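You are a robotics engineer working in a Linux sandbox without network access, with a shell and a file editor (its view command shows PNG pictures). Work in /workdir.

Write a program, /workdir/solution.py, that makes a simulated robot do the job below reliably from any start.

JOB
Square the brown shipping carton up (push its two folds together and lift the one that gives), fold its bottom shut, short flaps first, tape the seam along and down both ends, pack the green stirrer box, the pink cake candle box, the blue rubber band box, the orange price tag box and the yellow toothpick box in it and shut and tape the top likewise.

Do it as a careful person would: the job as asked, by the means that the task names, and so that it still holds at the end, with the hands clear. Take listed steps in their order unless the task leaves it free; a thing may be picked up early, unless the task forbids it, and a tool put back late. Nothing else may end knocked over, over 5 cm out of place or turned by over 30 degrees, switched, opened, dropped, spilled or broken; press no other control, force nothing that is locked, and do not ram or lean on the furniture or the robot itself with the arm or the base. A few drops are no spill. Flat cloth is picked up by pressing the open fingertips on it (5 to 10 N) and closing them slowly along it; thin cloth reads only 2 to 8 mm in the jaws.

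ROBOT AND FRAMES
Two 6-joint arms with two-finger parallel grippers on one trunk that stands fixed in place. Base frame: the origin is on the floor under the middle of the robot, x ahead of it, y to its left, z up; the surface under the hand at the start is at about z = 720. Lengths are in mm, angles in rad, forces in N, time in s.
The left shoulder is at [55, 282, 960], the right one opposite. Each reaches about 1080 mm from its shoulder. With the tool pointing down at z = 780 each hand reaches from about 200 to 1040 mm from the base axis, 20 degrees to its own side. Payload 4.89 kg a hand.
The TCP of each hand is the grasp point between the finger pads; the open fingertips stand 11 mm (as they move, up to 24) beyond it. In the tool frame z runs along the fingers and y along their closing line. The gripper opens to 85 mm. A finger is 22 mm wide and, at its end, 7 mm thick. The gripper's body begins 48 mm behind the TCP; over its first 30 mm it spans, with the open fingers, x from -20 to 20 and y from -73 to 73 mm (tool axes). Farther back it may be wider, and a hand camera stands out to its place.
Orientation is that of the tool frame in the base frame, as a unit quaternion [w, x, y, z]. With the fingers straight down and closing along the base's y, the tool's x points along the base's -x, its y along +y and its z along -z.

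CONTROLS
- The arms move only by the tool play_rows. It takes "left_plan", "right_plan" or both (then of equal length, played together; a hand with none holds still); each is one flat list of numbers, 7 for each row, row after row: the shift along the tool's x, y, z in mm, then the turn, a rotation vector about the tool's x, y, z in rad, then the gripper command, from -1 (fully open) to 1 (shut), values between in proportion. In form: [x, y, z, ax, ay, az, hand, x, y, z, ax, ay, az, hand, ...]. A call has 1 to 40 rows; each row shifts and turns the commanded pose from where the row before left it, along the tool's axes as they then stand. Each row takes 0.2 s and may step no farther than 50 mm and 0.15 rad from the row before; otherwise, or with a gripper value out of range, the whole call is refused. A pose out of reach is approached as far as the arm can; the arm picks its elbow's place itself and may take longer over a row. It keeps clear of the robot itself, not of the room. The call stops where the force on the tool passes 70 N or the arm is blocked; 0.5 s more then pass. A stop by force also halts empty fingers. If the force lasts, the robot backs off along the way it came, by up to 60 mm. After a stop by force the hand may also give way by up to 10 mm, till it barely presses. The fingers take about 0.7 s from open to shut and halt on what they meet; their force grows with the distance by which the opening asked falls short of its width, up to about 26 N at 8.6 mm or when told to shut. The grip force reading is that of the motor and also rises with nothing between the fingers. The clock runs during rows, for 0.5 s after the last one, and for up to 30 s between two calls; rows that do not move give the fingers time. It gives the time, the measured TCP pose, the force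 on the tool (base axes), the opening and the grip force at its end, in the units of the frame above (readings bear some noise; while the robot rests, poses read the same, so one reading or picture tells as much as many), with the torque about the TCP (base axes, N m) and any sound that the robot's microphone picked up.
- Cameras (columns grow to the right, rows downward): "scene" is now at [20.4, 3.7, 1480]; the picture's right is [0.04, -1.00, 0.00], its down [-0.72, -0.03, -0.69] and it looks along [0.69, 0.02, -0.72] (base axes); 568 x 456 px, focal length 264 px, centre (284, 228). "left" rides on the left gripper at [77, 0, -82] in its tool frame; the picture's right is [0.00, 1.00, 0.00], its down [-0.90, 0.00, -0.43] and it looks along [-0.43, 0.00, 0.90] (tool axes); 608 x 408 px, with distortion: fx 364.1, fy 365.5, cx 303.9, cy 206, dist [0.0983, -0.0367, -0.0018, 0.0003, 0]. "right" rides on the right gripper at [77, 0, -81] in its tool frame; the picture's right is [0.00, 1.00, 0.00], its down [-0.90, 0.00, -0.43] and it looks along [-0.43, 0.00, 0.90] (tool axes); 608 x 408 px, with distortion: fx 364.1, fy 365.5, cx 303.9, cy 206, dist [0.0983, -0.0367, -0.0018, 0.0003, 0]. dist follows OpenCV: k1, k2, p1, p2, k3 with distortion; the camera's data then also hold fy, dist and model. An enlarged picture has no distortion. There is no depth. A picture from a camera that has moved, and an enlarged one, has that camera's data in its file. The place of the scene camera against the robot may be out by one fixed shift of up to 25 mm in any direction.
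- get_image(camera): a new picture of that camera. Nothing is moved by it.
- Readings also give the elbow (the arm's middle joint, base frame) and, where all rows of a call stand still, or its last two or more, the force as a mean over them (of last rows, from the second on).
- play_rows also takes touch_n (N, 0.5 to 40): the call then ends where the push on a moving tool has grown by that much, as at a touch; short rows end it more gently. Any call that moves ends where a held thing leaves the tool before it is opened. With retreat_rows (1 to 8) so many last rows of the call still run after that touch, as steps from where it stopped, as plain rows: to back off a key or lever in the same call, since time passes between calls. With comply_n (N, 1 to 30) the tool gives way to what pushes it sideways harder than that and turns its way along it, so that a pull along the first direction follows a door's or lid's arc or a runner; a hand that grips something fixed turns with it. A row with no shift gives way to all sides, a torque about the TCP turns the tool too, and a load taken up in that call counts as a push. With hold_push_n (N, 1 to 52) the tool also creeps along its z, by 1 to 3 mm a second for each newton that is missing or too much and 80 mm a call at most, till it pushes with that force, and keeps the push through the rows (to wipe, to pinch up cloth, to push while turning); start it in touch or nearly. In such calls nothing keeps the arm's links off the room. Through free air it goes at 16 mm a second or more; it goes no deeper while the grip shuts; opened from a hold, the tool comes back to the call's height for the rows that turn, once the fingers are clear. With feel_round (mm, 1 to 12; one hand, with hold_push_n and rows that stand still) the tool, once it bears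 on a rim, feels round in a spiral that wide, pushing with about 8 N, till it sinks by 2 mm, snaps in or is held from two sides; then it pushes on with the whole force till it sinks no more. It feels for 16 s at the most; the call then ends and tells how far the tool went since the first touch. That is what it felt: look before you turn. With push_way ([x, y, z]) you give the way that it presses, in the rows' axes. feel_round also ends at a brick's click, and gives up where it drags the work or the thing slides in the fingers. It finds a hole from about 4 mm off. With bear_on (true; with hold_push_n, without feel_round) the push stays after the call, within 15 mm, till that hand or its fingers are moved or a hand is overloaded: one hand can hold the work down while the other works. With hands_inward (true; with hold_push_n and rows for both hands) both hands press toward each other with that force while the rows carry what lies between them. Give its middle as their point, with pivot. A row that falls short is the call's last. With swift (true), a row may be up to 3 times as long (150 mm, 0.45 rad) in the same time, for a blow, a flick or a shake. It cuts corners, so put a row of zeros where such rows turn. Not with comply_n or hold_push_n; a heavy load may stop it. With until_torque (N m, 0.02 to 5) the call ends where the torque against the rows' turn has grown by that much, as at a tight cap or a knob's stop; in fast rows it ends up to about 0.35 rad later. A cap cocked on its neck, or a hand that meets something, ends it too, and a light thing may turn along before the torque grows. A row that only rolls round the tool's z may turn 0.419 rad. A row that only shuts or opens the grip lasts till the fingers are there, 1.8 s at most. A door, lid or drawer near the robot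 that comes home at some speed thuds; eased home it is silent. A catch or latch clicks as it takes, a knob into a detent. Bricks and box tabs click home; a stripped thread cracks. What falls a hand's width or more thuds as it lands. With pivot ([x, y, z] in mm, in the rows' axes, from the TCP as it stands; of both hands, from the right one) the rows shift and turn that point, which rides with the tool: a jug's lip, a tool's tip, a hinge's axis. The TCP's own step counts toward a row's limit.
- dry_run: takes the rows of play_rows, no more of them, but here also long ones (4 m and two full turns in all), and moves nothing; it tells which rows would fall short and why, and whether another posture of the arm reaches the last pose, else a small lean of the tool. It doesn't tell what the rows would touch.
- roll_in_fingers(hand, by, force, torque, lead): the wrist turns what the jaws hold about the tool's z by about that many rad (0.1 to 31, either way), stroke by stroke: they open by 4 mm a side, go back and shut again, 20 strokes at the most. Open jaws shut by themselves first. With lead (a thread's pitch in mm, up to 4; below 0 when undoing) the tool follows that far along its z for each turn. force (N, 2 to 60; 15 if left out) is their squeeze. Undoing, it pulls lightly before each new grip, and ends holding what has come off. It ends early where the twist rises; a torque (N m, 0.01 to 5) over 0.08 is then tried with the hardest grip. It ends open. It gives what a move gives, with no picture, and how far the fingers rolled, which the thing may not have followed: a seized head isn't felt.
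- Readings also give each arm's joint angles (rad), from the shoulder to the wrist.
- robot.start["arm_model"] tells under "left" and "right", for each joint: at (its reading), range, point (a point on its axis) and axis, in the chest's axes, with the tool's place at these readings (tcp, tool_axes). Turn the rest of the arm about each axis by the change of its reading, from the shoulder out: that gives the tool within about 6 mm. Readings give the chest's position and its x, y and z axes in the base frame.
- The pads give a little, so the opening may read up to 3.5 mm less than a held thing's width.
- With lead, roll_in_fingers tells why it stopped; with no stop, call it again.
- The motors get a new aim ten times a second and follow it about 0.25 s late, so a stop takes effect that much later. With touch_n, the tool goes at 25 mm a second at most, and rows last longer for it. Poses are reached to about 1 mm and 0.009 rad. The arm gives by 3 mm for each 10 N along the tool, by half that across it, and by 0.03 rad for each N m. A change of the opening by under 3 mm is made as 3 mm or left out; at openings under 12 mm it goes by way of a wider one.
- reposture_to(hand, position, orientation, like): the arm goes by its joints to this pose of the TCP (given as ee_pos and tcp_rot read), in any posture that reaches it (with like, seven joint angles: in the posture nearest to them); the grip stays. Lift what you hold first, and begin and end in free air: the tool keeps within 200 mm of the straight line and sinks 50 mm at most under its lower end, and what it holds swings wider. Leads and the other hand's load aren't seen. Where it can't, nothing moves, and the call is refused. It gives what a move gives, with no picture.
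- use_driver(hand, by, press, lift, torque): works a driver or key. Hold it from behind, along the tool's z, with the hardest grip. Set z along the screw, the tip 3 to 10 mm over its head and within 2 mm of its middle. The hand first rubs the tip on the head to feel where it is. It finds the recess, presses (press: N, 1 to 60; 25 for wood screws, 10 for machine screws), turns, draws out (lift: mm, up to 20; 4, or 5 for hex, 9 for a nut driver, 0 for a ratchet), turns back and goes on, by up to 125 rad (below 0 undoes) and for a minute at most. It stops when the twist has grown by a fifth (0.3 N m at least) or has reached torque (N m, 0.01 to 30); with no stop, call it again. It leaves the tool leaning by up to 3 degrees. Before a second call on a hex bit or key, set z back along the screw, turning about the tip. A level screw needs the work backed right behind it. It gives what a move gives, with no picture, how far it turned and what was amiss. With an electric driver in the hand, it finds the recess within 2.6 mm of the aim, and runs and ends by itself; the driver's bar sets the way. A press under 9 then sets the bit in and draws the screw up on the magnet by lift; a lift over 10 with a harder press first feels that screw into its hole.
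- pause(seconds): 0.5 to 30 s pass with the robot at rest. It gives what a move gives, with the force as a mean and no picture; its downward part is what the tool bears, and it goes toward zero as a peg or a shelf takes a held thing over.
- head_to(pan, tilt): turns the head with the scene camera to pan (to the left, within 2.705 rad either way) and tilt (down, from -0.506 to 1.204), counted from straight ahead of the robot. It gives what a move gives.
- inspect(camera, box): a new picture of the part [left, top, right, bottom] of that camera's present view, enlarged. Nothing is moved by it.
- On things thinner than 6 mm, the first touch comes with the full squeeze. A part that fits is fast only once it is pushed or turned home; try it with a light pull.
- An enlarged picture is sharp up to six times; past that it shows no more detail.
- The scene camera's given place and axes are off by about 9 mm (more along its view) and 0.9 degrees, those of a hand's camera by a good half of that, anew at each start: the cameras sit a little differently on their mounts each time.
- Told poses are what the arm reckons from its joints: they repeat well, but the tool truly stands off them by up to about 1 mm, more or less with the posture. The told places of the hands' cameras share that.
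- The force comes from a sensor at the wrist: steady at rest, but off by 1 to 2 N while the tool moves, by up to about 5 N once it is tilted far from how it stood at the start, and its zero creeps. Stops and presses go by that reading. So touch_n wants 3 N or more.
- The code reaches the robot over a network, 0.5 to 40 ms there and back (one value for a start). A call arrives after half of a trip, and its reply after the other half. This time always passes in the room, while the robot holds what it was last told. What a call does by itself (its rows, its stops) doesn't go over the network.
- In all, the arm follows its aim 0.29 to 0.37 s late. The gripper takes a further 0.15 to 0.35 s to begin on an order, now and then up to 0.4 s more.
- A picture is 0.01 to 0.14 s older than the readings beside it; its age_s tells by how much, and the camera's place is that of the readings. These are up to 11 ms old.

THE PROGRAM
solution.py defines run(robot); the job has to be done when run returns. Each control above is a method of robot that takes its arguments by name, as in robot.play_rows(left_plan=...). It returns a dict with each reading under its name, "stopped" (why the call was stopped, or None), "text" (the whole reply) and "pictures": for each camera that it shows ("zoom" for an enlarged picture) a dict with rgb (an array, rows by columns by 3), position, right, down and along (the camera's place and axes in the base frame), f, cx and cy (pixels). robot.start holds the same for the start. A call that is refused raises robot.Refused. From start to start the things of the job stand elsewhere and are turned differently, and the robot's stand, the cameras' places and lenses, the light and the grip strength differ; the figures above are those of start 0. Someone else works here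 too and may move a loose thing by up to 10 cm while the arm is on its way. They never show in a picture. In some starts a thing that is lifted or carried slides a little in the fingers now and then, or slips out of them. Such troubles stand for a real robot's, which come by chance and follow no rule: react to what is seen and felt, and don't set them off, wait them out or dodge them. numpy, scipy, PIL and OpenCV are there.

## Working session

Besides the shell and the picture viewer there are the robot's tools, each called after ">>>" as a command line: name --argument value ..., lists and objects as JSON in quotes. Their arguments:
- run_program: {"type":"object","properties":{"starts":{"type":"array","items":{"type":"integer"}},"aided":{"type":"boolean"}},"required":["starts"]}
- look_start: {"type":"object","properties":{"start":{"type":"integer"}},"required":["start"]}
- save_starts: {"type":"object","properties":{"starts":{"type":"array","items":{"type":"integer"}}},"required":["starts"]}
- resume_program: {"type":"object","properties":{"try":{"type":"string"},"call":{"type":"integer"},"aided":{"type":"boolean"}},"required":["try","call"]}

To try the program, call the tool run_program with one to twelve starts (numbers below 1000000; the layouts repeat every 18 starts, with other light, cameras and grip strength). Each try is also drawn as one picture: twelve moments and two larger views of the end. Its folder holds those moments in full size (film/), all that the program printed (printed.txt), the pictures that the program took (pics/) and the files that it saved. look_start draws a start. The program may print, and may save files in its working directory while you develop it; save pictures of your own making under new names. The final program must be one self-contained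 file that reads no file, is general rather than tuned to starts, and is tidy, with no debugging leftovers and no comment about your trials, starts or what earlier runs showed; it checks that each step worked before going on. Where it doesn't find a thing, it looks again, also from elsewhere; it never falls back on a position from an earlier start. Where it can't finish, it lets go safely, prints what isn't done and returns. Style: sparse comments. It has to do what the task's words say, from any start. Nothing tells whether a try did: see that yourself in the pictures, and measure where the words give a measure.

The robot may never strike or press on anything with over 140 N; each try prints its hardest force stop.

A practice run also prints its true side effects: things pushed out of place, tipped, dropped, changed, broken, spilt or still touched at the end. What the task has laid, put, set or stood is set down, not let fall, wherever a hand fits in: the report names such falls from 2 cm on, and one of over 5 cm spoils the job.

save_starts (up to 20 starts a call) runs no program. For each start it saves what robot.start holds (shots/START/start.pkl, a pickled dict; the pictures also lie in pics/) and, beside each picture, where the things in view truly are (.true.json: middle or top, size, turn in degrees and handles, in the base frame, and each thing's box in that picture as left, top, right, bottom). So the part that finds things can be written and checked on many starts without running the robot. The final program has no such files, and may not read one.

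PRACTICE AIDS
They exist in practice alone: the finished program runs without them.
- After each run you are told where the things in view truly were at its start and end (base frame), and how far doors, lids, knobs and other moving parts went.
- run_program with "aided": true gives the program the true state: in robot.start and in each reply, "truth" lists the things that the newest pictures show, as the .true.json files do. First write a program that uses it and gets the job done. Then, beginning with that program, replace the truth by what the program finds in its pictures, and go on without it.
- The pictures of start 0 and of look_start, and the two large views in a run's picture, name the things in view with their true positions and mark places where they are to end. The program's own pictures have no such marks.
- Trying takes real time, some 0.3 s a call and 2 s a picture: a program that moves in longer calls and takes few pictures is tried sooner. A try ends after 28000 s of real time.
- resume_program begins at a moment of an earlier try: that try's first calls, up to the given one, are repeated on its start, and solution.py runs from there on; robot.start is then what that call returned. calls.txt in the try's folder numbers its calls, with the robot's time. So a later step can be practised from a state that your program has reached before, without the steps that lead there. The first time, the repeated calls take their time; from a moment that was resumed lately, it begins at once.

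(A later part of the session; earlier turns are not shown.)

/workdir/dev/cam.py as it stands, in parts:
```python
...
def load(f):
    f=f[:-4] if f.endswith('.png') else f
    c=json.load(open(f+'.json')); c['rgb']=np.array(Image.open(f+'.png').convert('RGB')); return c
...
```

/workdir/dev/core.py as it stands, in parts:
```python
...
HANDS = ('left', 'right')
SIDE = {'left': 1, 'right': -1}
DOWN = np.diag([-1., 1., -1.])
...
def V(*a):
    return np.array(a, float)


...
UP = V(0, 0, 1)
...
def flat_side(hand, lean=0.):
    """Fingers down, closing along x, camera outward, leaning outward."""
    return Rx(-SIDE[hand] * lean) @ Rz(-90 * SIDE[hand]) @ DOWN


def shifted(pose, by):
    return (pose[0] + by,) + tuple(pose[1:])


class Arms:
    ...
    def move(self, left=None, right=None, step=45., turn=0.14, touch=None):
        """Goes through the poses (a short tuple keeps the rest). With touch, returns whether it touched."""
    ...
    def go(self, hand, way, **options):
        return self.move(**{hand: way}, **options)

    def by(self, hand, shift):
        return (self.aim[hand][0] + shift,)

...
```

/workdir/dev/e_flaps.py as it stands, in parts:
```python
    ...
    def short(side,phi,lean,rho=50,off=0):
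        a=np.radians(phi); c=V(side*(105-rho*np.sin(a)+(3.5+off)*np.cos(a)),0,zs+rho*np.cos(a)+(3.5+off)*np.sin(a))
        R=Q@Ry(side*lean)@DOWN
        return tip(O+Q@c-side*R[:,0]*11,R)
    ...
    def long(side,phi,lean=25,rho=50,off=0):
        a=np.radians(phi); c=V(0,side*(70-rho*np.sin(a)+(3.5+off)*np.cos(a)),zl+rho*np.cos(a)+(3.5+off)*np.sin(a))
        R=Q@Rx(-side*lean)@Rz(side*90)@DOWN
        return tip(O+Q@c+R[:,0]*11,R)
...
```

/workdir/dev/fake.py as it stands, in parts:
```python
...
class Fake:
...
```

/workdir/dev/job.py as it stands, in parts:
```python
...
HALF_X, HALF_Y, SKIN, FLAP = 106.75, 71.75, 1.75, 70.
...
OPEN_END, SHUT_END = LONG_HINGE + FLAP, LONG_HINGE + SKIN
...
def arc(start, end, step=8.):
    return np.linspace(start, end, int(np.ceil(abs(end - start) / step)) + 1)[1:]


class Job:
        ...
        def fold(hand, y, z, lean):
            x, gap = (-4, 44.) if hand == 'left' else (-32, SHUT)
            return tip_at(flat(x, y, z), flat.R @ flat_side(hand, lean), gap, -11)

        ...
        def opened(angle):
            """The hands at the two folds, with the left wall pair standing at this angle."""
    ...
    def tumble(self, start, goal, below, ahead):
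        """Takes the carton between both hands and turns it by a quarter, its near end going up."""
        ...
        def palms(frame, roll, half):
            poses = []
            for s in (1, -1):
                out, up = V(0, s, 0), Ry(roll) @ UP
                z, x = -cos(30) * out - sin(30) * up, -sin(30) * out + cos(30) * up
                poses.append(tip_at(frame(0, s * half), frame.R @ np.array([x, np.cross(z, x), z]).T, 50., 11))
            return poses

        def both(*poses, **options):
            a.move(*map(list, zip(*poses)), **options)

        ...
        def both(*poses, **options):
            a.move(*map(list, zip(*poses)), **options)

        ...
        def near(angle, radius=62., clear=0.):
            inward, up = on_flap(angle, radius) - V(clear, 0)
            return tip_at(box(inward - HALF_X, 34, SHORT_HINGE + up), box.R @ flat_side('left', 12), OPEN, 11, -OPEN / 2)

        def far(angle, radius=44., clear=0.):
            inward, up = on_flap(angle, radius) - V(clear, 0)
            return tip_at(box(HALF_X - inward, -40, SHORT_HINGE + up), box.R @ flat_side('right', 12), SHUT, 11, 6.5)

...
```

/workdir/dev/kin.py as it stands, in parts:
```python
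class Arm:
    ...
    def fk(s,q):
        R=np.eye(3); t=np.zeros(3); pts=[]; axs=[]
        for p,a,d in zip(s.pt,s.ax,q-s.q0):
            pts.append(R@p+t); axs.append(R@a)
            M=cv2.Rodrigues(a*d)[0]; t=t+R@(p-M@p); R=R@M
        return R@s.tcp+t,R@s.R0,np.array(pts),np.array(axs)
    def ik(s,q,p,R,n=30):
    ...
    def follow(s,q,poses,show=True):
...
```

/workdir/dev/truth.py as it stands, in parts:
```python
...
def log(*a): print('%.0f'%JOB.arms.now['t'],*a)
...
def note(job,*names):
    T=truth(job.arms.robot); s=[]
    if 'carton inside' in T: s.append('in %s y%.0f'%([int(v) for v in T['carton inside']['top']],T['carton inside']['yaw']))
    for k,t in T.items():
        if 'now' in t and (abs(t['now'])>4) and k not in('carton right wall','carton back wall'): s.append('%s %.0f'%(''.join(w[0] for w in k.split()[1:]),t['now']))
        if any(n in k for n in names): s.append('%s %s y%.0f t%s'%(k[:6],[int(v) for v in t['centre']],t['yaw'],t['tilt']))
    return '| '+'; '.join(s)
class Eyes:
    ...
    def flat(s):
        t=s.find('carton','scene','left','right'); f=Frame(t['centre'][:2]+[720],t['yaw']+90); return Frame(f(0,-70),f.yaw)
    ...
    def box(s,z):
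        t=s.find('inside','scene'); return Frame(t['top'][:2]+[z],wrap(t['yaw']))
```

```bash
cd /workdir; cat dev/job.py; cat dev/truth.py dev/main.py
```

```text
# The carton: half length and width to the middle of the card, which is 2 * SKIN thick.
HALF_X, HALF_Y, SKIN, FLAP = 106.75, 71.75, 1.75, 70.
SHORT_HINGE, LONG_HINGE = 47., 51.  # from the middle of the walls
OPEN_END, SHUT_END = LONG_HINGE + FLAP, LONG_HINGE + SKIN

GOODS = {'green': (118, 45, 30), 'pink': (100, 50, 26), 'blue': (75, 52, 34),
         'orange': (82, 40, 28), 'yellow': (75, 42, 30)}

# The gun's frame: x along the handle toward the roller, z up as it lies.
ROLLER, ROLLER_R = V(141.5, -49, 0), 12.
GUN_GRIP, GUN_AXES = V(-50, -18, 2), Ry(-45) @ DOWN


class Frame:
    def __init__(self, origin, yaw):
        self.o, self.yaw, self.R = V(*origin), yaw, Rz(yaw)

    def __call__(self, x, y, z=0.):
        return self.o + self.R @ V(x, y, z)

    def local(self, point):
        return self.R.T @ (point - self.o)


def on_flap(angle, radius, lean=0.):
    """(inward, up) from the hinge of a fingertip that pushes a flap's outer face; 0 degrees is upright."""
    if angle >= -lean:
        return V(radius * sin(angle) - SKIN * cos(angle), radius * cos(angle) + SKIN * sin(angle))
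    return on_flap(angle, FLAP, -angle) + (FLAP - radius) * V(sin(lean), -cos(lean))


def arc(start, end, step=8.):
    return np.linspace(start, end, int(np.ceil(abs(end - start) / step)) + 1)[1:]


class Job:
    def __init__(self, robot):
        self.arms = Arms(robot)
        self.eyes = Eyes(robot, self.arms)
        self.table = 720.

    # ---- squaring up

    def slide_flat(self, flat, goal):
        a = self.arms
        grip = lambda f, z: tip_at(f(0, 0, z), f.R @ DOWN, OPEN)
        a.move(right=[grip(flat, 120), grip(flat, 22)])
        if not a.move(right=grip(flat, 2), step=5, touch=4):
            raise Trouble('the flat carton is not under the hand')
        z = a.aim['right'][0][2] - reach(OPEN) - self.table - 5
        a.move(right=[grip(flat, z), grip(goal, z)], step=14, turn=0.04)
        a.move(right=grip(goal, 60))

    def square(self, flat):
        a = self.arms

        def fold(hand, y, z, lean):
            x, gap = (-4, 44.) if hand == 'left' else (-32, SHUT)
            return tip_at(flat(x, y, z), flat.R @ flat_side(hand, lean), gap, -11)

        a.move(left=[fold('left', 179, 90, 2), fold('left', 179, 18, 2)],
               right=[fold('right', -183, 90, -1), fold('right', -183, 18, -1)])
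        a.move(left=fold('left', 179, -4, 2), step=4, touch=3)
        floor = a.pose('left')[0][2] - fold('left', 179, 0.5, 2)[0][2]
        log('floor', floor)
        a.move(left=fold('left', 179, floor + 3.5, 2), right=fold('right', -183, floor + 1.2, -1), step=8)

        def opened(angle):
            """The hands at the two folds, with the left wall pair standing at this angle."""
            foot = V(np.interp(angle, [0, 20, 80], [-35, -35, 70]), 3.5)
            high, low = foot + 210 * V(cos(angle), sin(angle)), foot - V(140, 0)
            span = np.linalg.norm(high - low)
            press = max(5., span - 328) / 2
            high = high + (low - high) / span * press
            lean = np.interp(angle, [0, 30, 100], [-1, -1, 42])
            lift = 1.2 + 22 * max(0., sin(lean))
            slack = 3.5 * sin(angle) - min(press, np.interp(angle, [40, 90], [12, 1])) + lift * max(0., -cos(angle))
            return fold('left', high[0], floor + high[1], 2), fold('right', low[0] - slack, floor + lift, lean)

        a.move(*opened(0), step=3)
        log('push', a.force('left'), a.force('right'))
        for angles in (arc(0, 12, 2), arc(12, 40, 4), arc(40, 100, 5)):
            a.move(*map(list, zip(*map(opened, angles))), step=20)
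            log('opened', angles[-1], a.force('left'), a.force('right'), note(self))
        a.move(left=[opened(100)[0]] + [opened(t)[0] for t in arc(100, 133, 3)], right=a.by('right', flat.R @ V(0, -150, 90)))
        log('over', a.force('left'), note(self))
        a.rest(8)
        a.move(left=[opened(t)[0] for t in arc(133, 66, 5)], step=20)
        a.move(left=a.by('left', V(0, 40, 30)))
        log('rest', note(self))
        return Frame(flat(0, 25, HALF_X + SKIN), flat.yaw)

    # ---- turning over

    def tumble(self, start, goal, below, ahead):
        """Takes the carton between both hands and turns it by a quarter, its near end going up."""
        a = self.arms

        def palms(frame, roll, half):
            poses = []
            for s in (1, -1):
                out, up = V(0, s, 0), Ry(roll) @ UP
                z, x = -cos(30) * out - sin(30) * up, -sin(30) * out + cos(30) * up
                poses.append(tip_at(frame(0, s * half), frame.R @ np.array([x, np.cross(z, x), z]).T, 50., 11))
            return poses

        def both(*poses, **options):
            a.move(*map(list, zip(*poses)), **options)

        raised = lambda f, z: Frame(f.o + z * UP, f.yaw)
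        hold = HALF_Y + SKIN - 4
        both(palms(raised(start, 110), -30, 150), palms(start, -45, 100))
        both(palms(start, -45, hold), step=6)
        log('squeeze', a.force('left'), a.force('right'))
        way = []
        for t in np.r_[0, arc(0, 90, 7.5)]:
            o = start.o + (goal.o - start.o) * t / 90
            o[2] = self.table + below * cos(t) + ahead * sin(t) + 8
            way.append(palms(Frame(o, start.yaw + (goal.yaw - start.yaw) * t / 90), t - 45, hold))
        both(*way, step=30)
        log('turned', a.force('left'), a.force('right'))
        both(palms(raised(goal, -0.5), 45, hold), step=3)
        both(palms(goal, 45, 85), step=6)
        both(palms(raised(goal, 100), 15, 150))
        log('tumbled', note(self))

    # ---- flaps

    def spread(self, box):
        """Bends the long flaps outward, which makes room for the hands' cameras."""
        a = self.arms

        def inside(angle, radius=50., clear=0.):
            out, up = on_flap(angle, radius) - V(clear, 0)
            return [tip_at(box(0, SIDE[h] * (HALF_Y + out), LONG_HINGE + up), box.R @ flat_side(h, 22), SHUT, 11)
                    for h in HANDS]

        def both(*poses, **options):
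            a.move(*map(list, zip(*poses)), **options)

        both(inside(0, 130, 0), inside(0, 90, 16), inside(0, 50, 16))
        both(*map(inside, arc(0, 100)), step=15)
        log('spread', a.force('left'), a.force('right'), note(self))
        both(*map(inside, arc(100, 40, 10)), inside(15, 130))
        log('spread', note(self))

    def shut(self, box, long_start):
        """Folds the short flaps, then the long ones; ends with the left hand holding both long flaps down."""
        a = self.arms

        def near(angle, radius=62., clear=0.):
            inward, up = on_flap(angle, radius) - V(clear, 0)
            return tip_at(box(inward - HALF_X, 34, SHORT_HINGE + up), box.R @ flat_side('left', 12), OPEN, 11, -OPEN / 2)

        def far(angle, radius=44., clear=0.):
            inward, up = on_flap(angle, radius) - V(clear, 0)
            return tip_at(box(HALF_X - inward, -40, SHORT_HINGE + up), box.R @ flat_side('right', 12), SHUT, 11, 6.5)

        a.move(left=[near(0, 125, 14), near(0, 52, 14)], right=[far(0, 125, 20), far(0, 44, 20)])
        first = arc(0, 48)
        a.move(left=[near(t, np.interp(t, [0, 48], [52, 60])) for t in first] + [near(t) for t in arc(48, 55, 1.2)] + [near(t) for t in arc(55, 90, 6)],
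               right=[far(t) for t in first] + [far(t) for t in arc(48, 94)], step=15)
        a.move(right=[far(94, 44), shifted(far(90), V(0, -5, 95))], left=shifted(near(90), -3.5 * UP))
        log('short', a.force('left'), a.lag('left'), note(self))

        def right_flap(angle, clear=0.):
            inward, up = on_flap(angle, 50, 35) - V(clear, 0)
            R = box.R @ flat_side('right', 35)
            return tip_at(box(30, inward - HALF_Y, LONG_HINGE + up + np.interp(angle, [0, 90], [0, 12.6])), R, SHUT, -11)

        start = right_flap(long_start, 18)
        a.move(right=[(V(*start[0][:2], box.o[2] + OPEN_END + 60), start[1]), start])
        a.move(right=[right_flap(t) for t in arc(long_start, 90)], step=15)
        a.settle(right=right_flap(90))
        log('right flap', a.force('left'), a.force('right'), note(self))

        def left_flap(angle, clear=0.):
            inward, up = on_flap(angle, 45) - V(clear, 0)
            return tip_at(box(-80, HALF_Y - inward, LONG_HINGE + up), box.R @ Ry(-30) @ DOWN, 54., 11, 27)

        start = left_flap(long_start, 14)
        a.move(left=[a.by('left', V(0, 8, 100)), (V(*start[0][:2], box.o[2] + OPEN_END + 45), *start[1:]), start])
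        a.move(left=[left_flap(t) for t in arc(long_start, 90)] + [shifted(left_flap(90), -4 * UP)], step=15)
        a.move(right=a.by('right', V(0, -50, 70)))
        a.settle(left=shifted(left_flap(90), -1 * UP))
        log('left flap', a.force('left'), a.lag('left'), note(self))

    # ---- the tape gun

    def take_gun(self):
        a = self.arms
        a.move(right=(V(self.edge + 170, self.short.o[1] - 110, self.table + 250), DOWN, OPEN))
        gun = self.eyes.gun()
        yaw = max(gun.yaw - 15, min(gun.yaw, -7))
        p, R = gun(*GUN_GRIP), Rz(yaw) @ GUN_AXES
        a.move(right=[(p + V(-30, 80, 130), R, 60.), (p + V(-30, 0, 55),)])
        a.move(right=(p,), step=20)
        a.grip('right', SHUT)
        log('gun', a.gap('right'), a.force('right'))
        self.gun_place = p, R
        a.move(right=[(p + V(0, 0, 50),), (p + V(0, 70, 80),), (p + V(0, 120, 230),)], step=30)

    def put_gun(self):
        a = self.arms
        p, R = self.gun_place
        a.move(right=[(p + V(0, 130, 230), R), (p + V(0, 70, 80),), (p + V(0, 0, 50),), (p + V(0, 0, 15),)])
        a.move(right=(p + V(0, 0, -6),), step=3, touch=4)
        log('gun down', a.aim['right'][0] - p)
        a.grip('right', 60.)
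        a.move(right=[(p + V(-30, 0, 55),), (p + V(-30, 80, 130),), (p + V(-30, 150, 230), flat_side('right', 20) )])

    def tape(self, box):
        a = self.arms
        end, top, depth = HALF_X + SKIN + ROLLER_R, SHUT_END + ROLLER_R, SHUT_END - 62

        def gun(x, z, lean):
            axes = box.R @ Ry(90 - lean) @ Rx(90)
            return box(x, 0, z) + axes @ (GUN_GRIP - ROLLER), axes @ GUN_AXES, SHUT

        def feel(x, z, lean, into):
            """Touches a face with the roller; returns the free force and how far inward the face lay."""
            point = V(x, z)
            a.move(right=gun(*point - 12 * into, lean), step=20)
            free = a.force('right')
            if not a.move(right=gun(*point + 14 * into, lean), step=3, touch=3):
                raise Trouble('the roller met no carton')
            moved = box.R.T @ (a.aim['right'][0] - gun(x, z, lean)[0])
            return free, moved[[0, 2]] @ into

        def roll(stations, into, free, off, force):
            for x, z, lean in stations:
                a.move(right=gun(*V(x, z) + off * into, lean), step=8)
                push = -(box.R.T @ (a.force('right') - free))[[0, 2]] @ into
                log('  roll %.0f %.0f off %.1f push %.1f gap %.1f' % (x, z, off, push, a.gap('right')), a.force('left'))
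                off += np.clip((force - push) / 3, -2, 2)
            return off

        over = gun(end + 14, top + 40, 5)
        a.move(right=[shifted(over, V(0, -150, 0)), over, gun(end + 14, depth, 5)])
        free, far = feel(end, depth, 5, V(-1, 0))
        far = roll([(end, z, 5) for z in (depth, depth + 20, depth + 40, SHUT_END - 2)], V(-1, 0), free, far + 2.5, 5)
        corner = end - ROLLER_R - far + 2.5
        a.move(right=[gun(corner + 12 * cos(t), SHUT_END + 12 * sin(t), 5) for t in (30, 60)] + [gun(corner - 3, top + 6, 5)], step=5)
        a.move(right=gun(corner - 3, top - 10, 5), step=3, touch=3)
        down = -(a.aim['right'][0] - gun(0, top, 5)[0])[2] + 2
        down = roll([(corner - x, top, 5) for x in (3, 30, 65, 100, 135)], V(0, -1), free, down, 7)
        a.move(left=[a.by('left', V(-15, 0, 40)), (box(-60, 170, SHUT_END + 90), box.R @ flat_side('left', 25))])
        down = roll([(corner - x, top, t) for x, t in ((160, 20), (185, 35), (212, 50))], V(0, -1), free, down, 7)
        hold = lambda z: tip_at(box(45, 35, SHUT_END + z), box.R @ flat_side('left', 25), 54., 11)
        a.move(left=[hold(50), hold(10)])
        a.move(left=hold(-10), step=3, touch=4)
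        a.move(left=a.by('left', -4.5 * UP), step=3)
        near = corner - 2 * (HALF_X + SKIN)
        a.move(right=[gun(near - 13 * cos(t), SHUT_END - down + 13 * sin(t), 50) for t in (60, 30)] + [gun(near - 20, SHUT_END - 6, 50)], step=5)
        free, off = feel(near - ROLLER_R, SHUT_END - 6, 50, V(1, 0))
        roll([(near - ROLLER_R, z, 50) for z in (SHUT_END - 6, depth + 40, depth + 20, depth)], V(1, 0), free, off + 2, 5)
        a.move(right=gun(near - 35, depth, 45), step=8)
        away = gun(near - 45, top + 40, 20)
        a.move(right=[away, shifted(away, V(40, -170, 0))], left=[a.by('left', V(0, 10, 30)), a.by('left', V(-40, 170, 100))])
        log('taped', note(self))

    # ---- packing

    def pack(self, box):
        floor = -SHUT_END + 4 * SKIN + 0.5
        for name, hand, enter, sweep, x, z in (('green', 'left', 38, None, 38, floor), ('pink', 'left', -30, 14, -38, floor),
                                               ('blue', 'right', 0, -13, 0, floor - 4), ('orange', 'left', 36, None, 36, floor + 30),
                                               ('yellow', 'right', -36, None, -36, floor + 30)):
            self.pack_one(box, name, hand, enter, sweep, x, z)

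    def pack_one(self, box, name, hand, enter, sweep, x, z):
        a = self.arms
        length, width, height = GOODS[name]
        high = box.o[2] + OPEN_END + 60
        board = self.long if hand == 'left' else self.short
        a.go(hand, (V(*board.o[:2], high + 40), flat_side(hand)))
        thing = self.eyes.thing(name, hand)
        R = Rz(wrap(thing.yaw + 90 - 30 * SIDE[hand]) + 30 * SIDE[hand]) @ flat_side(hand)
        bite = height / 2 - 17
        p = tip_at(thing(0, 0, bite), R, width)[0]
        a.go(hand, [(p + 110 * UP, R, width + 24.), (p + 40 * UP,)])
        a.go(hand, (p,), step=15)
        a.grip(hand, SHUT)
        log(name, 'gap', a.gap(hand))
        place = lambda x, above: tip_at(box(x, 0, z + height / 2 + bite + above), box.R @ flat_side(hand), width)[:2]
        a.go(hand, [(V(*p[:2], high),), (V(*place(enter, 0)[0][:2], high), place(0, 0)[1])])
        a.go(hand, place(enter, 14), step=25)
        if sweep is not None:
            a.go(hand, [place(enter, 7), place(sweep, 7), place(x, 7)], step=8)
        a.go(hand, place(x, -10), step=3, touch=3)
        log(name, 'down', a.aim[hand][0] - place(x, 0)[0], a.force(hand))
        a.grip(hand, width + 9.)
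        a.go(hand, (V(*a.aim[hand][0][:2], high),), step=30)
        a.go(hand, (box(-20, SIDE[hand] * 250, OPEN_END + 80),))
        log(name, note(self, name))


np.set_printoptions(precision=1, suppress=True, linewidth=200)
BOX=[210,130,390,290]
def log(*a): print('%.0f'%JOB.arms.now['t'],*a)
def truth(robot,cam='scene'):
    r=robot.inspect(camera='scene',box=BOX) if cam=='scene' else robot.get_image(camera=cam)
    T=r.get('truth',[]); T=T['things'] if isinstance(T,dict) else T
    return {t['name'].replace('brown shipping ',''):t for t in T}
def note(job,*names):
    T=truth(job.arms.robot); s=[]
    if 'carton inside' in T: s.append('in %s y%.0f'%([int(v) for v in T['carton inside']['top']],T['carton inside']['yaw']))
    for k,t in T.items():
        if 'now' in t and (abs(t['now'])>4) and k not in('carton right wall','carton back wall'): s.append('%s %.0f'%(''.join(w[0] for w in k.split()[1:]),t['now']))
        if any(n in k for n in names): s.append('%s %s y%.0f t%s'%(k[:6],[int(v) for v in t['centre']],t['yaw'],t['tilt']))
    return '| '+'; '.join(s)
class Eyes:
    def __init__(s,robot,arms): s.robot=robot
    def find(s,name,*cams):
        for c in cams:
            for k,t in truth(s.robot,c).items():
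                if (k==name if name=='carton' else name in k): return t
        raise Trouble('no '+name)
    def flat(s):
        t=s.find('carton','scene','left','right'); f=Frame(t['centre'][:2]+[720],t['yaw']+90); return Frame(f(0,-70),f.yaw)
    def gun(s):
        t=s.find('gun','right'); return Frame(t['centre'],t['yaw'])
    def thing(s,name,hand):
        t=s.find(name,hand,'scene'); return Frame(t['centre'],t['yaw'])
    def box(s,z):
        t=s.find('inside','scene'); return Frame(t['top'][:2]+[z],wrap(t['yaw']))


def run(robot):
    global JOB
    JOB=j=Job(robot); a=j.arms; e=j.eyes
    try:
        a.move(left=(V(620,300,1000),flat_side('left')),right=(V(620,-400,1000),DOWN))
        t=e.find('long goods','scene','left'); j.long=Frame(t['centre'],t['yaw']+90)
        t=e.find('short goods','scene','right'); j.short=Frame(t['centre'],t['yaw']+90)
        j.edge=j.long.o[0]-199
        corner=j.short(-90,55); y=max(corner[1],j.short(50,55)[1])+179
        goal=Frame((corner[0]+12,y,720),0)
        for i in range(3):
            flat=e.flat(); d=goal.o-flat.o; log('flat',d,flat.yaw)
            if abs(d[0])<5 and abs(d[1])<3 and abs(flat.yaw)<1.5: break
            j.slide_flat(flat,Frame(goal.o+d*0.08,-0.2*flat.yaw))
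        tube=j.square(e.flat())
        x=np.clip(700,j.edge+100,j.edge+140); y=(j.long.o[1]-75+j.short.o[1]+55)/2
        at=lambda z:Frame((x,y,720+z),0)
        j.tumble(tube,at(OPEN_END),HALF_X+SKIN,OPEN_END)
        box=e.box(720+OPEN_END); log('box',box.o,box.yaw,x,y)
        j.shut(box,0); j.take_gun(); j.tape(box); j.put_gun()
        j.tumble(e.box(720+OPEN_END),at(HALF_X+SKIN),OPEN_END,HALF_X+SKIN)
        j.tumble(at(HALF_X+SKIN),at(SHUT_END),HALF_X+SKIN,SHUT_END)
        j.spread(e.box(720+SHUT_END))
        j.pack(e.box(720+SHUT_END))
        box=e.box(720+SHUT_END); log('box',box.o,box.yaw,x,y)
        j.shut(box,-58); j.take_gun(); j.tape(box); j.put_gun()
    except Trouble as t:
        import traceback; print(traceback.format_exc()[-900:]); note(j)
    print('\n'*5+' '*3000)
```

```bash
cd /workdir; cat dev/check.py dev/fake.py dev/kin.py dev/last.sh
```

```text
exec(open('/workdir/dev/fake.py').read())
src=''.join(open('/workdir/dev/%s.py'%f).read() for f in ('core','job','truth','main'))
open('/workdir/solution.py','w').write(src)
for n in map(int,sys.argv[1:]):
    F=Fake(n); T={}
    for f in glob.glob('/workdir/shots/%d/pics/*.true.json'%n):
        for t in json.load(open(f))['things']: T[t['name']]=t
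    M={}; exec(compile(src,'job','exec'),M)
    g=[t for k,t in T.items() if 'green' in k][0]
    T.setdefault('long goods board',{'centre':[g['centre'][0]+125,g['centre'][1],730],'yaw':-90})
    sh=T['short goods board']['centre']
    T.setdefault('red tape gun',{'centre':[sh[0]+50,sh[1]-170,749],'yaw':6})
    F.edge=T['long goods board']['centre'][0]-199; F.wall=T['red tape gun']['centre'][1]-205
    def find(s,name,*c):
        if name=='inside':
            j=M['JOB']; return {'top':[np.clip(700,j.edge+100,j.edge+140),(j.long.o[1]-75+j.short.o[1]+55)/2],'yaw':0}
        return [t for k,t in T.items() if (k=='brown shipping carton' if name=='carton' else name in k)][0]
    M['Eyes'].find=find; M['note']=lambda *a:''; M['log']=lambda *a:None
    def sl(s,flat,goal,f=M['Job'].slide_flat):
        f(s,flat,goal); T['brown shipping carton']={'centre':list(goal(0,70)),'yaw':goal.yaw-90}
    M['Job'].slide_flat=sl; M['print']=lambda x:print(x.strip()) if x.strip() else None
    M['run'](F); print('== start',n,'edge',F.edge,'t %.0f'%F.t,'; '.join('%s %s %s %.2f'%(*k,v) for k,v in F.bad.items()))
# offline stand-in robot: kinematics only, reports joint margins along the program's path
import pickle,json,glob,sys
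exec(open('/workdir/dev/base.py').read()); exec(open('/workdir/dev/kin.py').read())
class Fake:
    class Refused(Exception): pass
    def __init__(s,n):
        s.start=S=pickle.load(open('/workdir/shots/%d/start.pkl'%n,'rb')); s.t=0
        s.arm={h:Arm(S['arm_model'][h],np.array(S['chest position'])) for h in HANDS}
        s.q={h:s.arm[h].q0.copy() for h in HANDS}
        s.p={h:(np.array(S[h+'_ee_pos']),q2R(S[h+'_tcp_rot'])) for h in HANDS}; s.g={h:85 for h in HANDS}
        s.bad={}
    def reply(s,stopped=None):
        r={'t':s.t,'stopped':stopped,'text':''}
        for h in HANDS:
            x,y,z,w=Rot.from_matrix(s.p[h][1]).as_quat(); q=s.q[h]
            r.update({h+'_ee_pos':list(s.p[h][0]),h+'_tcp_rot':[w,x,y,z],h+'_contact_force':[0,0,0],h+'_finger_gap':s.g[h],h+'_joint angles':[q[0],q[1],0,*q[2:]]})
        return r
    def pause(s,seconds): s.t+=seconds; return s.reply()
    def flag(s,kind,h,val):
        f=sys._getframe(2); names=[]
        while f:
            if f.f_code.co_filename=='job' and f.f_code.co_name not in('play','move','go','both','settle','grip','<module>'): names.append('%s:%d'%(f.f_code.co_name,f.f_lineno))
            f=f.f_back
        k=(kind,h,names[0] if names else '?'); s.bad[k]=min(s.bad.get(k,1e9),val)
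    def play_rows(s,touch_n=None,**plans):
        n=len(next(iter(plans.values())))//7
        if touch_n: n=max(1,int(n*0.55))
        for i in range(n):
            pts={}
            for k,rows in plans.items():
                h=k[:-5]; r=np.array(rows[7*i:7*i+7]); p,R=s.p[h]
                assert np.linalg.norm(r[:3])<=50 and np.linalg.norm(r[3:6])<=0.15 and abs(r[6])<=1,r
                s.p[h]=(p+R@r[:3],R@Rot.from_rotvec(r[3:6]).as_matrix()); s.g[h]=(1-r[6])*42.5
                A=s.arm[h]; q,e=A.ik(s.q[h],*s.p[h]); st=np.abs(q-s.q[h]).max(); s.q[h]=q
                m=np.minimum(q-A.lim[:,0],A.lim[:,1]-q)
                if e>1: s.flag('reach',h,-e)
                elif q[2]<0.35: s.flag('stretch',h,q[2])
                m[2]=A.lim[2,1]-q[2]
                if m.min()<0.15: s.flag('limit q%d'%(m.argmin()+1),h,m.min())
                if st>0.45: s.flag('fast',h,-st)
                if abs(q[4])<0.25: s.flag('wrist',h,abs(q[4]))
            W={}
            for h in HANDS:
                p,R,pt,ax=s.arm[h].fk(s.q[h]); w2=p-242*R[:,2]
                W[h]=np.array([p-110*R[:,2],p-170*R[:,2],w2,pt[4],(pt[4]+w2)/2,pt[3]])
                if W[h][2:,2].min()<800 and W[h][2+W[h][2:,2].argmin(),0]>s.edge-50: s.flag('low',h,W[h][2:,2].min())
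            d=np.linalg.norm(W['left'][:,None]-W['right'][None],axis=2).min()
            if d<140: s.flag('close','both',d)
            y=W['right'][5]
            if y[1]-s.wall<(125 if 930<y[2]<1090 else 75): s.flag('wall','right',y[1]-s.wall)
        s.t+=0.2*n+0.5
        return s.reply('stopped in row %d: changed by as much as was asked'%n if touch_n else None)
class Arm:
    def __init__(s,model,chest):
        k=[0,1,3,4,5,6]
        s.q0=np.array(model['at'])[k]; s.lim=np.array(model['range'])[k]
        s.pt=np.array(model['point'])[k]+chest; s.ax=np.array(model['axis'])[k]
        s.ax/=np.linalg.norm(s.ax,axis=1)[:,None]
        s.tcp=np.array(model['tcp'])+chest; s.R0=Rot.from_matrix(np.array(model['tool_axes']).T).as_matrix()
    def fk(s,q):
        R=np.eye(3); t=np.zeros(3); pts=[]; axs=[]
        for p,a,d in zip(s.pt,s.ax,q-s.q0):
            pts.append(R@p+t); axs.append(R@a)
            M=cv2.Rodrigues(a*d)[0]; t=t+R@(p-M@p); R=R@M
        return R@s.tcp+t,R@s.R0,np.array(pts),np.array(axs)
    def ik(s,q,p,R,n=30):
        q=np.array(q,float)
        for _ in range(n):
            p1,R1,pts,axs=s.fk(q)
            e=np.r_[p-p1,300*Rot.from_matrix(R@R1.T).as_rotvec()]
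            if np.linalg.norm(e)<0.05: break
            J=np.vstack([np.cross(axs,p1-pts).T,300*axs.T])
            d=np.linalg.solve(J.T@J+25*np.eye(6),J.T@e)
            q+=d/max(1,np.abs(d).max()/0.4)
        return q,np.linalg.norm(e)
    def follow(s,q,poses,show=True):
        p,R=s.fk(q)[:2]; out=[]
        for P in poses:
            P=(np.array(P[0],float),P[1]); w=Rot.from_matrix(R.T@P[1]).as_rotvec(); n=int(max(np.linalg.norm(P[0]-p)/30,np.linalg.norm(w)/0.1))+1
            worst=0; mar=9; step=0
            for i in range(1,n+1):
                q1,e=s.ik(q,p+(P[0]-p)*i/n,R@Rot.from_rotvec(w*i/n).as_matrix()); step=max(step,np.abs(q1-q).max()); q=q1
                worst=max(worst,e); mar=min(mar,(q-s.lim[:,0]).min(),(s.lim[:,1]-q).min())
            p,R=P[:2]; out.append((q,worst,mar,step))
            if show:
                pts=s.fk(q)[2]
                print('  q',np.round(q,2).tolist(),'err %.1f margin %.2f step %.2f'%(worst,mar,step),'w1',pts[3].astype(int),'w2',pts[4].astype(int))
        return q if show else out
#!/bin/bash
# last.sh [cols width pattern] : print the newest try's log and make a montage of its pictures
cd /workdir; date +%T; d=${D:-$(ls -d runs/* | tail -1)}; echo $d; grep -v '^ *$' $d/printed.txt | sed 's/stop None //; s/the force on the tool changed by as much as was asked.*tool got/TOUCH/' | cut -c1-${CW:-420}; tail -1 $d/calls.txt
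fs=$(ls $d/pics/*${3:-}.png | grep -v /000_ | tail -${N:-12})
[ -n "$fs" ] && python3 dev/mont.py /tmp/m.png ${1:-4} ${2:-380} $fs
```

```bash
cd /workdir; python3 - <<'E'
import re
s=open('dev/check.py').read()
s=s.replace("""M['run'](F); print('== start',n,'edge',F.edge,'t %.0f'%F.t,'; '.join('%s %s %s %.2f'%(*k,v) for k,v in F.bad.items()))""",
"""M['run'](F); G={}
    for (kind,h,fn),v in F.bad.items():
        k=(fn.split(':')[0],kind,h[0]); 
        if k not in G or v<G[k][0]: G[k]=(v,fn.split(':')[1])
    print(('== %d edge %d t %.0f: '%(n,F.edge,F.t)+'; '.join('%s:%s %s %s %.3g'%(k[0],v[1],k[1],k[2],v[0]) for k,v in G.items()))[:520])""")
open('dev/check.py','w').write(s)
E
cat /tmp/starts.txt | cut -c1-230 | head -40
```

```text
== start 0 [671.7, 264.7, 1021.8] [678.2, -234.0, 1047.5] [0.0, 0.0, 960.1] [0.035, 0.806]
   brown shipping carton [739.0, 10.0, 722.0] [210.0, 101.0, 4.0] -96.0
   green stirrer box [625.0, 222.0, 747.0] [118.0, 45.0, 30.0] -92.0
   brown shipping carton inside [695.0, 14.0, 793.0] [198.0, 128.0] -96.0
   pink cake candle box [710.0, 222.0, 745.0] [100.0, 50.0, 26.0] -86.0
   blue rubber band box [755.0, -306.0, 749.0] [75.0, 52.0, 34.0] -96.0
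   orange price tag box [792.0, 222.0, 746.0] [82.0, 40.0, 28.0] -93.0
   yellow toothpick box [665.0, -302.0, 747.0] [75.0, 42.0, 30.0] -90.0
   long goods board [750.0, 222.0, 730.0] [150.0, 330.0, 20.0] -90.0
   short goods board [713.0, -304.0, 726.0] [110.0, 180.0, 12.0] -93.0
   brown shipping carton back wall [726.0, -129.0, 731.0] [716.0, -234.0, 729.0] 178.0
   rubber ball [875.0, 222.0, 754.0] [45.0, 45.0, 45.0] -90.0
   brown shipping carton left wall [743.0, 45.0, 728.0] [736.0, -25.0, 729.0] 2.0
== start 1 [544.2, 135.2, 986.0] [681.4, -416.9, 971.9] [0.0, 0.1, 960.0] [-0.019, 0.75]
   brown shipping carton [808.0, -48.0, 722.0] [210.0, 101.0, 4.0] -91.0
   green stirrer box [722.0, 189.0, 747.0] [118.0, 45.0, 30.0] -95.0
   brown shipping carton inside [764.0, -47.0, 793.0] [198.0, 128.0] -91.0
   pink cake candle box [807.0, 184.0, 745.0] [100.0, 50.0, 26.0] -89.0
   blue rubber band box [836.0, -373.0, 749.0] [75.0, 52.0, 34.0] -100.0
   orange price tag box [950.0, 115.0, 746.0] [82.0, 40.0, 28.0] 2.0
   yellow toothpick box [747.0, -362.0, 747.0] [75.0, 42.0, 30.0] -94.0
   short goods board [795.0, -368.0, 726.0] [110.0, 180.0, 12.0] -97.0
   red tape gun [843.0, -517.0, 749.0] [307.0, 125.0, 58.0] 3.0
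   brown shipping carton right wall [805.0, -223.0, 724.0] [806.0, -153.0, 723.0] 2.0
   brown shipping carton back wall [806.0, -188.0, 731.0] [803.0, -293.0, 729.0] 178.0
== start 2 [596.6, 245.1, 977.2] [739.2, -325.6, 957.6] [-0.0, -0.2, 959.9] [-0.005, 0.808]
   brown shipping carton [763.0, 9.0, 722.0] [210.0, 101.0, 4.0] -90.0
   green stirrer box [623.0, 222.0, 747.0] [118.0, 45.0, 30.0] -94.0
   brown shipping carton inside [718.0, 9.0, 793.0] [198.0, 128.0] -90.0
   pink cake candle box [708.0, 219.0, 745.0] [100.0, 50.0, 26.0] -88.0
   blue rubber band box [718.0, -304.0, 749.0] [75.0, 52.0, 34.0] -91.0
   orange price tag box [862.0, 269.0, 746.0] [82.0, 40.0, 28.0] 177.0
   yellow toothpick box [628.0, -307.0, 747.0] [75.0, 42.0, 30.0] -85.0
   short goods board [676.0, -306.0, 726.0] [110.0, 180.0, 12.0] -88.0
   red tape gun [760.0, -473.0, 749.0] [307.0, 125.0, 58.0] 10.0
   brown shipping carton right wall [762.0, -166.0, 724.0] [762.0, -96.0, 723.0] 2.0
   long goods board [748.0, 217.0, 730.0] [150.0, 330.0, 20.0] -92.0
   brown shipping carton back wall [762.0, -131.0, 731.0] [762.0, -236.0, 729.0] 178.0
== start 3 [693.2, 291.7, 1011.3] [595.1, -306.6, 999.0] [0.0, 0.1, 960.1] [-0.15, 0.719]
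   brown shipping carton [736.0, 7.0, 722.0] [210.0, 101.0, 4.0] -92.0
```

View /workdir/start0/pics/000_scene.png

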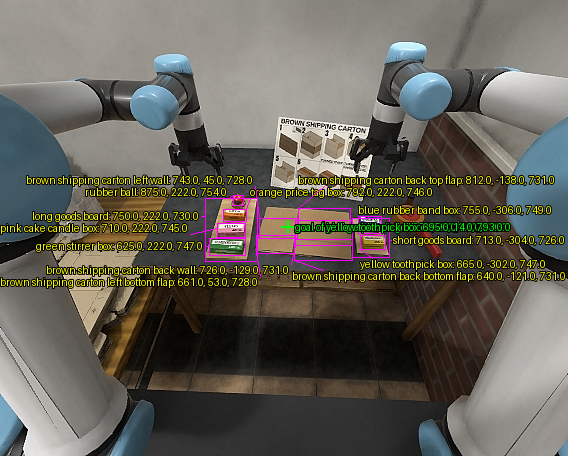

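```bash
cd /workdir; python3 - <<'E'
s=open('dev/job.py').read()
s=s.replace("""    # ---- squaring up
""","""    def park(self, *hands):
        \"\"\"Fingers down beside the carton: the way between postures that lie half a turn apart.\"\"\"
        self.arms.move(**{h: (V(self.edge + 90, self.lane + SIDE[h] * 240, self.table + 260), DOWN) for h in hands or HANDS})

    # ---- squaring up
""")
s=s.replace("""            return fold('left', high[0], floor + high[1], 2), fold('right', low[0] - slack, floor + lift, lean)
""","""            return (fold('left', high[0], floor + high[1], np.interp(angle, [85, 125], [2, 30])),
                    fold('right', low[0] - slack, floor + lift, lean))
""")
s=s.replace("""        a.move(left=[opened(100)[0]] + [opened(t)[0] for t in arc(100, 133, 3)], right=a.by('right', flat.R @ V(0, -150, 90)))
""","""        a.move(right=[fold('right', -125, 70, 35), fold('right', -200, 150, 10), fold('right', -275, 190, 0)])
        a.move(left=[opened(t)[0] for t in arc(100, 133, 3)])
""")
s=s.replace("""        a.move(left=a.by('left', V(0, 40, 30)))
        log('rest', note(self))""","""        a.move(left=a.by('left', V(0, 40, 40)))
        self.park()
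        log('rest', note(self))""")
s=s.replace("def tumble(self, start, goal, below, ahead):","def tumble(self, start, goal, below, ahead, roll=-45):")
s=s.replace("""        both(palms(raised(start, 110), -30, 150), palms(start, -45, 100))
        both(palms(start, -45, hold), step=6)""","""        both(palms(raised(start, 110), roll / 2, 120), palms(start, roll, 100))
        both(palms(start, roll, hold), step=6)""")
s=s.replace("t - 45, hold))","t + roll, hold))")
s=s.replace("""        both(palms(raised(goal, -0.5), 45, hold), step=3)
        both(palms(goal, 45, 85), step=6)
        both(palms(raised(goal, 100), 15, 150))""","""        both(palms(raised(goal, -0.5), 90 + roll, hold), step=3)
        both(palms(goal, 90 + roll, 85), step=6)
        both(palms(raised(goal, 100), 10, 120))""")
s=s.replace("high = box.o[2] + OPEN_END + 60\n","high = box.o[2] + OPEN_END + 45\n")
s=s.replace("(p + V(-30, 150, 230), flat_side('right', 20) )])","(p + V(-30, 150, 200), DOWN)])")
open('dev/job.py','w').write(s)
s=open('dev/main.py').read()
s=s.replace("j.edge=j.long.o[0]-199","j.edge=j.long.o[0]-199; j.lane=(j.long.o[1]-75+j.short.o[1]+55)/2")
s=s.replace("""        box=e.box(720+OPEN_END); log""","""        j.park(); box=e.box(720+OPEN_END); log""")
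s=s.replace("""        j.tumble(e.box(720+OPEN_END),at""","""        j.park(); j.tumble(e.box(720+OPEN_END),at""")
s=s.replace("""at(SHUT_END),HALF_X+SKIN,SHUT_END)""","""at(SHUT_END),HALF_X+SKIN,SHUT_END,-60); j.park()""")
open('dev/main.py','w').write(s)
E
time python3 dev/check.py 0 4 15 12 2>&1 | tail -20
```

```text
== 0 edge 551 t 353: shut:330 close b 128
== 4 edge 635 t 354: shut:330 close b 128; tumble:282 low l 797; pack_one:455 reach l -27.8; pack_one:463 stretch l -1.23; pack_one:451 limit q2 l -0.106; pack_one:456 fast l -0.728; shut:351 stretch l -1.65; shut:351 limit q2 l -0.285; tape:416 stretch l -1.62; tape:416 limit q2 l -0.185
== 15 edge 548 t 353: shut:330 close b 128; roll:401 limit q3 r 0.0938; tape:426 limit q3 r 0.068; tumble:282 low l 796; feel:392 limit q3 r 0.0661; tape:428 fast r -0.491
== 12 edge 634 t 355: shut:328 stretch r 0.311; shut:330 close b 128
real	0m13.849s
user	0m12.191s
sys	0m0.164s
```

```bash
cd /workdir; sed -n '282p;328p;330p;351p;392p;401p;416p;426p;428p;451p;455p;456p;463p' solution.py | cut -c1-170; python3 - <<'E'
import json,glob,pickle,numpy as np
for n in range(18):
    T={}
    for f in glob.glob('shots/%d/pics/*.true.json'%n):
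        for t in json.load(open(f))['things']: T[t['name']]=t
    g=T.get('green stirrer box')
    L=T.get('long goods board'); S=T.get('short goods board'); G=T.get('red tape gun'); C=T['brown shipping carton']
    f=lambda t:'%4d %4d y%4d'%(t['centre'][0],t['centre'][1],t['yaw']) if t else '      -        '
    print(n,'L',f(L),'| S',f(S),'| G',f(G),'| C',f(C),'| g',f(g))
S=pickle.load(open('shots/0/start.pkl','rb')); print(S['arm_model']['left']['range'],S['arm_model']['left']['point'])
E
```

```text
        both(palms(start, roll, hold), step=6)
        a.move(left=[near(0, 125, 14), near(0, 52, 14)], right=[far(0, 125, 20), far(0, 44, 20)])
        a.move(left=[near(t, np.interp(t, [0, 48], [52, 60])) for t in first] + [near(t) for t in arc(48, 55, 1.2)] + [near(t) for t in arc(55, 90, 6)],
        a.move(left=[a.by('left', V(0, 8, 100)), (V(*start[0][:2], box.o[2] + OPEN_END + 45), *start[1:]), start])
            a.move(right=gun(*point - 12 * into, lean), step=20)
                a.move(right=gun(*V(x, z) + off * into, lean), step=8)
        a.move(left=[a.by('left', V(-15, 0, 40)), (box(-60, 170, SHUT_END + 90), box.R @ flat_side('left', 25))])
        a.move(right=gun(near - 35, depth, 45), step=8)
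        a.move(right=[away, shifted(away, V(40, -170, 0))], left=[a.by('left', V(0, 10, 30)), a.by('left', V(-40, 170, 100))])
        a.go(hand, (p,), step=15)
        a.go(hand, [(V(*p[:2], high),), (V(*place(enter, 0)[0][:2], high), place(0, 0)[1])])
        a.go(hand, place(enter, 14), step=25)
        a.go(hand, (box(-20, SIDE[hand] * 250, OPEN_END + 80),))
0 L  750  222 y -90 | S  713 -304 y -93 | G       -         | C  739   10 y -96 | g  625  222 y -92
1 L       -         | S  795 -368 y -97 | G  843 -517 y   3 | C  808  -48 y -91 | g  722  189 y -95
2 L  748  217 y -92 | S  676 -306 y -88 | G  760 -473 y  10 | C  763    9 y -90 | g  623  222 y -94
3 L  742  217 y -94 | S  670 -311 y -84 | G  753 -475 y  10 | C  736    7 y -92 | g  618  225 y -96
4 L  834  118 y -92 | S  787 -398 y -92 | G  849 -576 y   4 | C  849  -99 y -93 | g  709  123 y -94
5 L  800  222 y -90 | S  711 -303 y -93 | G       -         | C  754   24 y -88 | g  675  222 y -92
6 L  752  211 y -86 | S  705 -321 y -87 | G       -         | C  703   -7 y -96 | g  615  234 y 109
7 L  793  229 y -93 | S  747 -309 y -83 | G       -         | C  780    2 y -90 | g  668  237 y -95Traceback (most recent call last):
  File "<stdin>", line 7, in <module>
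KeyError: 'brown shipping carton'
```

```bash
cd /workdir; cat > /tmp/r.py <<'E'
exec(open('/workdir/dev/fake.py').read()); exec(open('/workdir/dev/core.py').read())
F=Fake(4); A=F.arm['left']
print(A.lim.round(2).tolist()); print(A.fk(A.q0)[2].round(0))
for lean in (0,8):
  for y in (-150,-110):
    s=[]
    for z in (760,800,850,900,940):
        q=F.q['left'].copy()
        q=A.follow(q,[((600,100,z),flat_side('left',lean)),((600,y,z),flat_side('left',lean))],show=False)[-1][0]
        for x in range(600,900,4):
            q,e=A.ik(q,V(x,y,z),flat_side('left',lean))
            if e>1 or q[2]<0.25: break
        s.append((z,x))
    print(lean,y,s)
for n in range(18):
    T={}
    for f in glob.glob('shots/%d/pics/*.true.json'%n):
        for t in json.load(open(f))['things']: T[t['name']]=t
    g=T.get('green stirrer box'); S=T.get('short goods board')
    print(n,'edge',g['centre'][0]-74 if g else None,'lane',(S['centre'][1]+55+200) if S else None,end=' | ')
E
python3 /tmp/r.py
```

```text
[[-2.97, 2.97], [-1.66, 1.95], [0.03, 2.86], [-1.15, 4.76], [-2.97, 2.97], [-3.05, 3.05]]
[[  60.  420.  960.]
 [  16.  289.  960.]
 [ 130.  390. 1378.]
 [ 494.  268. 1298.]
 [ 454.  148. 1298.]
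 [ 549.  116. 1198.]]
0 -150 [(760, 784), (800, 780), (850, 772), (900, 760), (940, 744)]
0 -110 [(760, 812), (800, 808), (850, 800), (900, 788), (940, 776)]
8 -150 [(760, 808), (800, 804), (850, 800), (900, 788), (940, 776)]
8 -110 [(760, 836), (800, 832), (850, 824), (900, 816), (940, 804)]
0 edge 551.0 lane -49.0 | 1 edge 648.0 lane -113.0 | 2 edge 549.0 lane -51.0 | 3 edge 544.0 lane -56.0 | 4 edge 635.0 lane -143.0 | 5 edge 601.0 lane -48.0 | 6 edge 541.0 lane -66.0 | 7 edge 594.0 lane -54.0 | 8 edge 587.0 lane -100.0 | 9 edge 639.0 lane -62.0 | 10 edge 552.0 lane -58.0 | 11 edge 598.0 lane -53.0 | 12 edge 634.0 lane -63.0 | 13 edge 651.0 lane -74.0 | 14 edge 537.0 lane -65.0 | 15 edge 535.0 lane -146.0 | 16 edge 588.0 lane -122.0 | 17 edge 599.0 lane -63.0 | 
```

```bash
cd /workdir; sed -i 's/j.lane=(j.long.o\[1\]-75+j.short.o\[1\]+55)\/2/j.lane=max(-118,(j.long.o[1]-75+j.short.o[1]+55)\/2)/; s/y=(j.long.o\[1\]-75+j.short.o\[1\]+55)\/2$/y=j.lane/' dev/main.py; sed -i "s/(j.long.o\[1\]-75+j.short.o\[1\]+55)\/2\]/j.lane]/" dev/check.py; grep -n lane dev/main.py dev/check.py | cut -c1-150; python3 dev/check.py 4 15 1 13 16 14 0 2>&1 | tail -20
```

```text
dev/main.py:10:        j.edge=j.long.o[0]-199; j.lane=max(-118,(j.long.o[1]-75+j.short.o[1]+55)/2)
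dev/main.py:18:        x=np.clip(700,j.edge+100,j.edge+140); y=j.lane
dev/check.py:16:            j=M['JOB']; return {'top':[np.clip(700,j.edge+100,j.edge+140),j.lane],'yaw':0}
== 4 edge 635 t 354: shut:330 close b 128; tumble:282 low l 798; pack_one:455 stretch l 0.179
== 15 edge 548 t 353: shut:330 close b 128; tumble:282 low l 798; tape:426 limit q3 r 0.131; feel:392 limit q3 r 0.127; tape:428 fast r -0.464
== 1 edge 648 t 357: shut:328 stretch r 0.287; shut:330 close b 128; tumble:282 low l 798; pack_one:455 stretch l 0.0783; pack_one:455 reach l -47.2; pack_one:455 fast l -0.726
== 13 edge 651 t 354: shut:328 reach r -4.95; shut:328 fast r -0.465; shut:341 stretch r -1.42; shut:330 close b 128; shut:342 limit q2 r -0.129; take_gun:365 stretch r -1.97; take_gun:366 limit q2 r -0.694; tape:426 stretch r -2.48; tape:426 limit q2 r -0.777; feel:392 stretch r -2.49; roll:401 stretch r -2.45; roll:401 limit q2 r -0.804; feel:392 limit q2 r -0.61; put_gun:379 stretch r -1.97; put_gun:376 limit q2 r -0.684; park:206 stretch r -1.37; park:206 limit q2 r -0.112; tumble:281 stretch r -1.82; tumble:28
== 16 edge 588 t 355: shut:330 close b 128; tumble:282 low l 798
== 14 edge 551 t 354: shut:330 close b 128; tumble:282 low l 800
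== 0 edge 551 t 353: shut:330 close b 128
```

```bash
cd /workdir; python3 - <<'E'
s=open('dev/job.py').read()
s=s.replace("""        a.move(left=[near(0, 125, 14), near(0, 52, 14)], right=[far(0, 125, 20), far(0, 44, 20)])
""","""        a.move(left=[near(0, 125, 14), near(0, 125, 14), near(0, 52, 14)],
               right=[shifted(far(0, 100), V(-40, -160, 0)), shifted(far(0, 50, 20), V(0, -100, 0)), far(0, 44, 20)])
""")
s=s.replace("""        a.go(hand, [(V(*p[:2], high),), (V(*place(enter, 0)[0][:2], high), place(0, 0)[1])])
""","""        over = V(*place(min(enter, 0), 0)[0][:2], high), place(0, 0)[1]
        a.go(hand, [(V(*p[:2], high),), over])
""")
s=s.replace("""        a.go(hand, (V(*a.aim[hand][0][:2], high),), step=30)
""","""        a.go(hand, [a.by(hand, 30 * UP), over], step=30)
""")
open('dev/job.py','w').write(s)
E
python3 dev/check.py 4 15 1 13 9 12 2>&1 | tail -20
```

```text
== 4 edge 635 t 356: shut:331 close b 128; tumble:282 low l 798; pack_one:457 stretch l 0.309
== 15 edge 548 t 355: shut:331 close b 128; tumble:282 low l 798; tape:427 limit q3 r 0.131; feel:393 limit q3 r 0.127; tape:429 fast r -0.464
== 1 edge 648 t 358: shut:331 close b 128; tumble:282 low l 798; pack_one:457 stretch l -0.000248; pack_one:457 reach l -44.9; pack_one:451 fast l -0.582
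== 13 edge 651 t 356: shut:331 close b 128; tape:409 stretch r 0.295; tumble:282 low l 800
== 9 edge 651 t 356: shut:331 close b 128; tape:409 stretch r 0.278
== 12 edge 634 t 357: shut:331 close b 128
```

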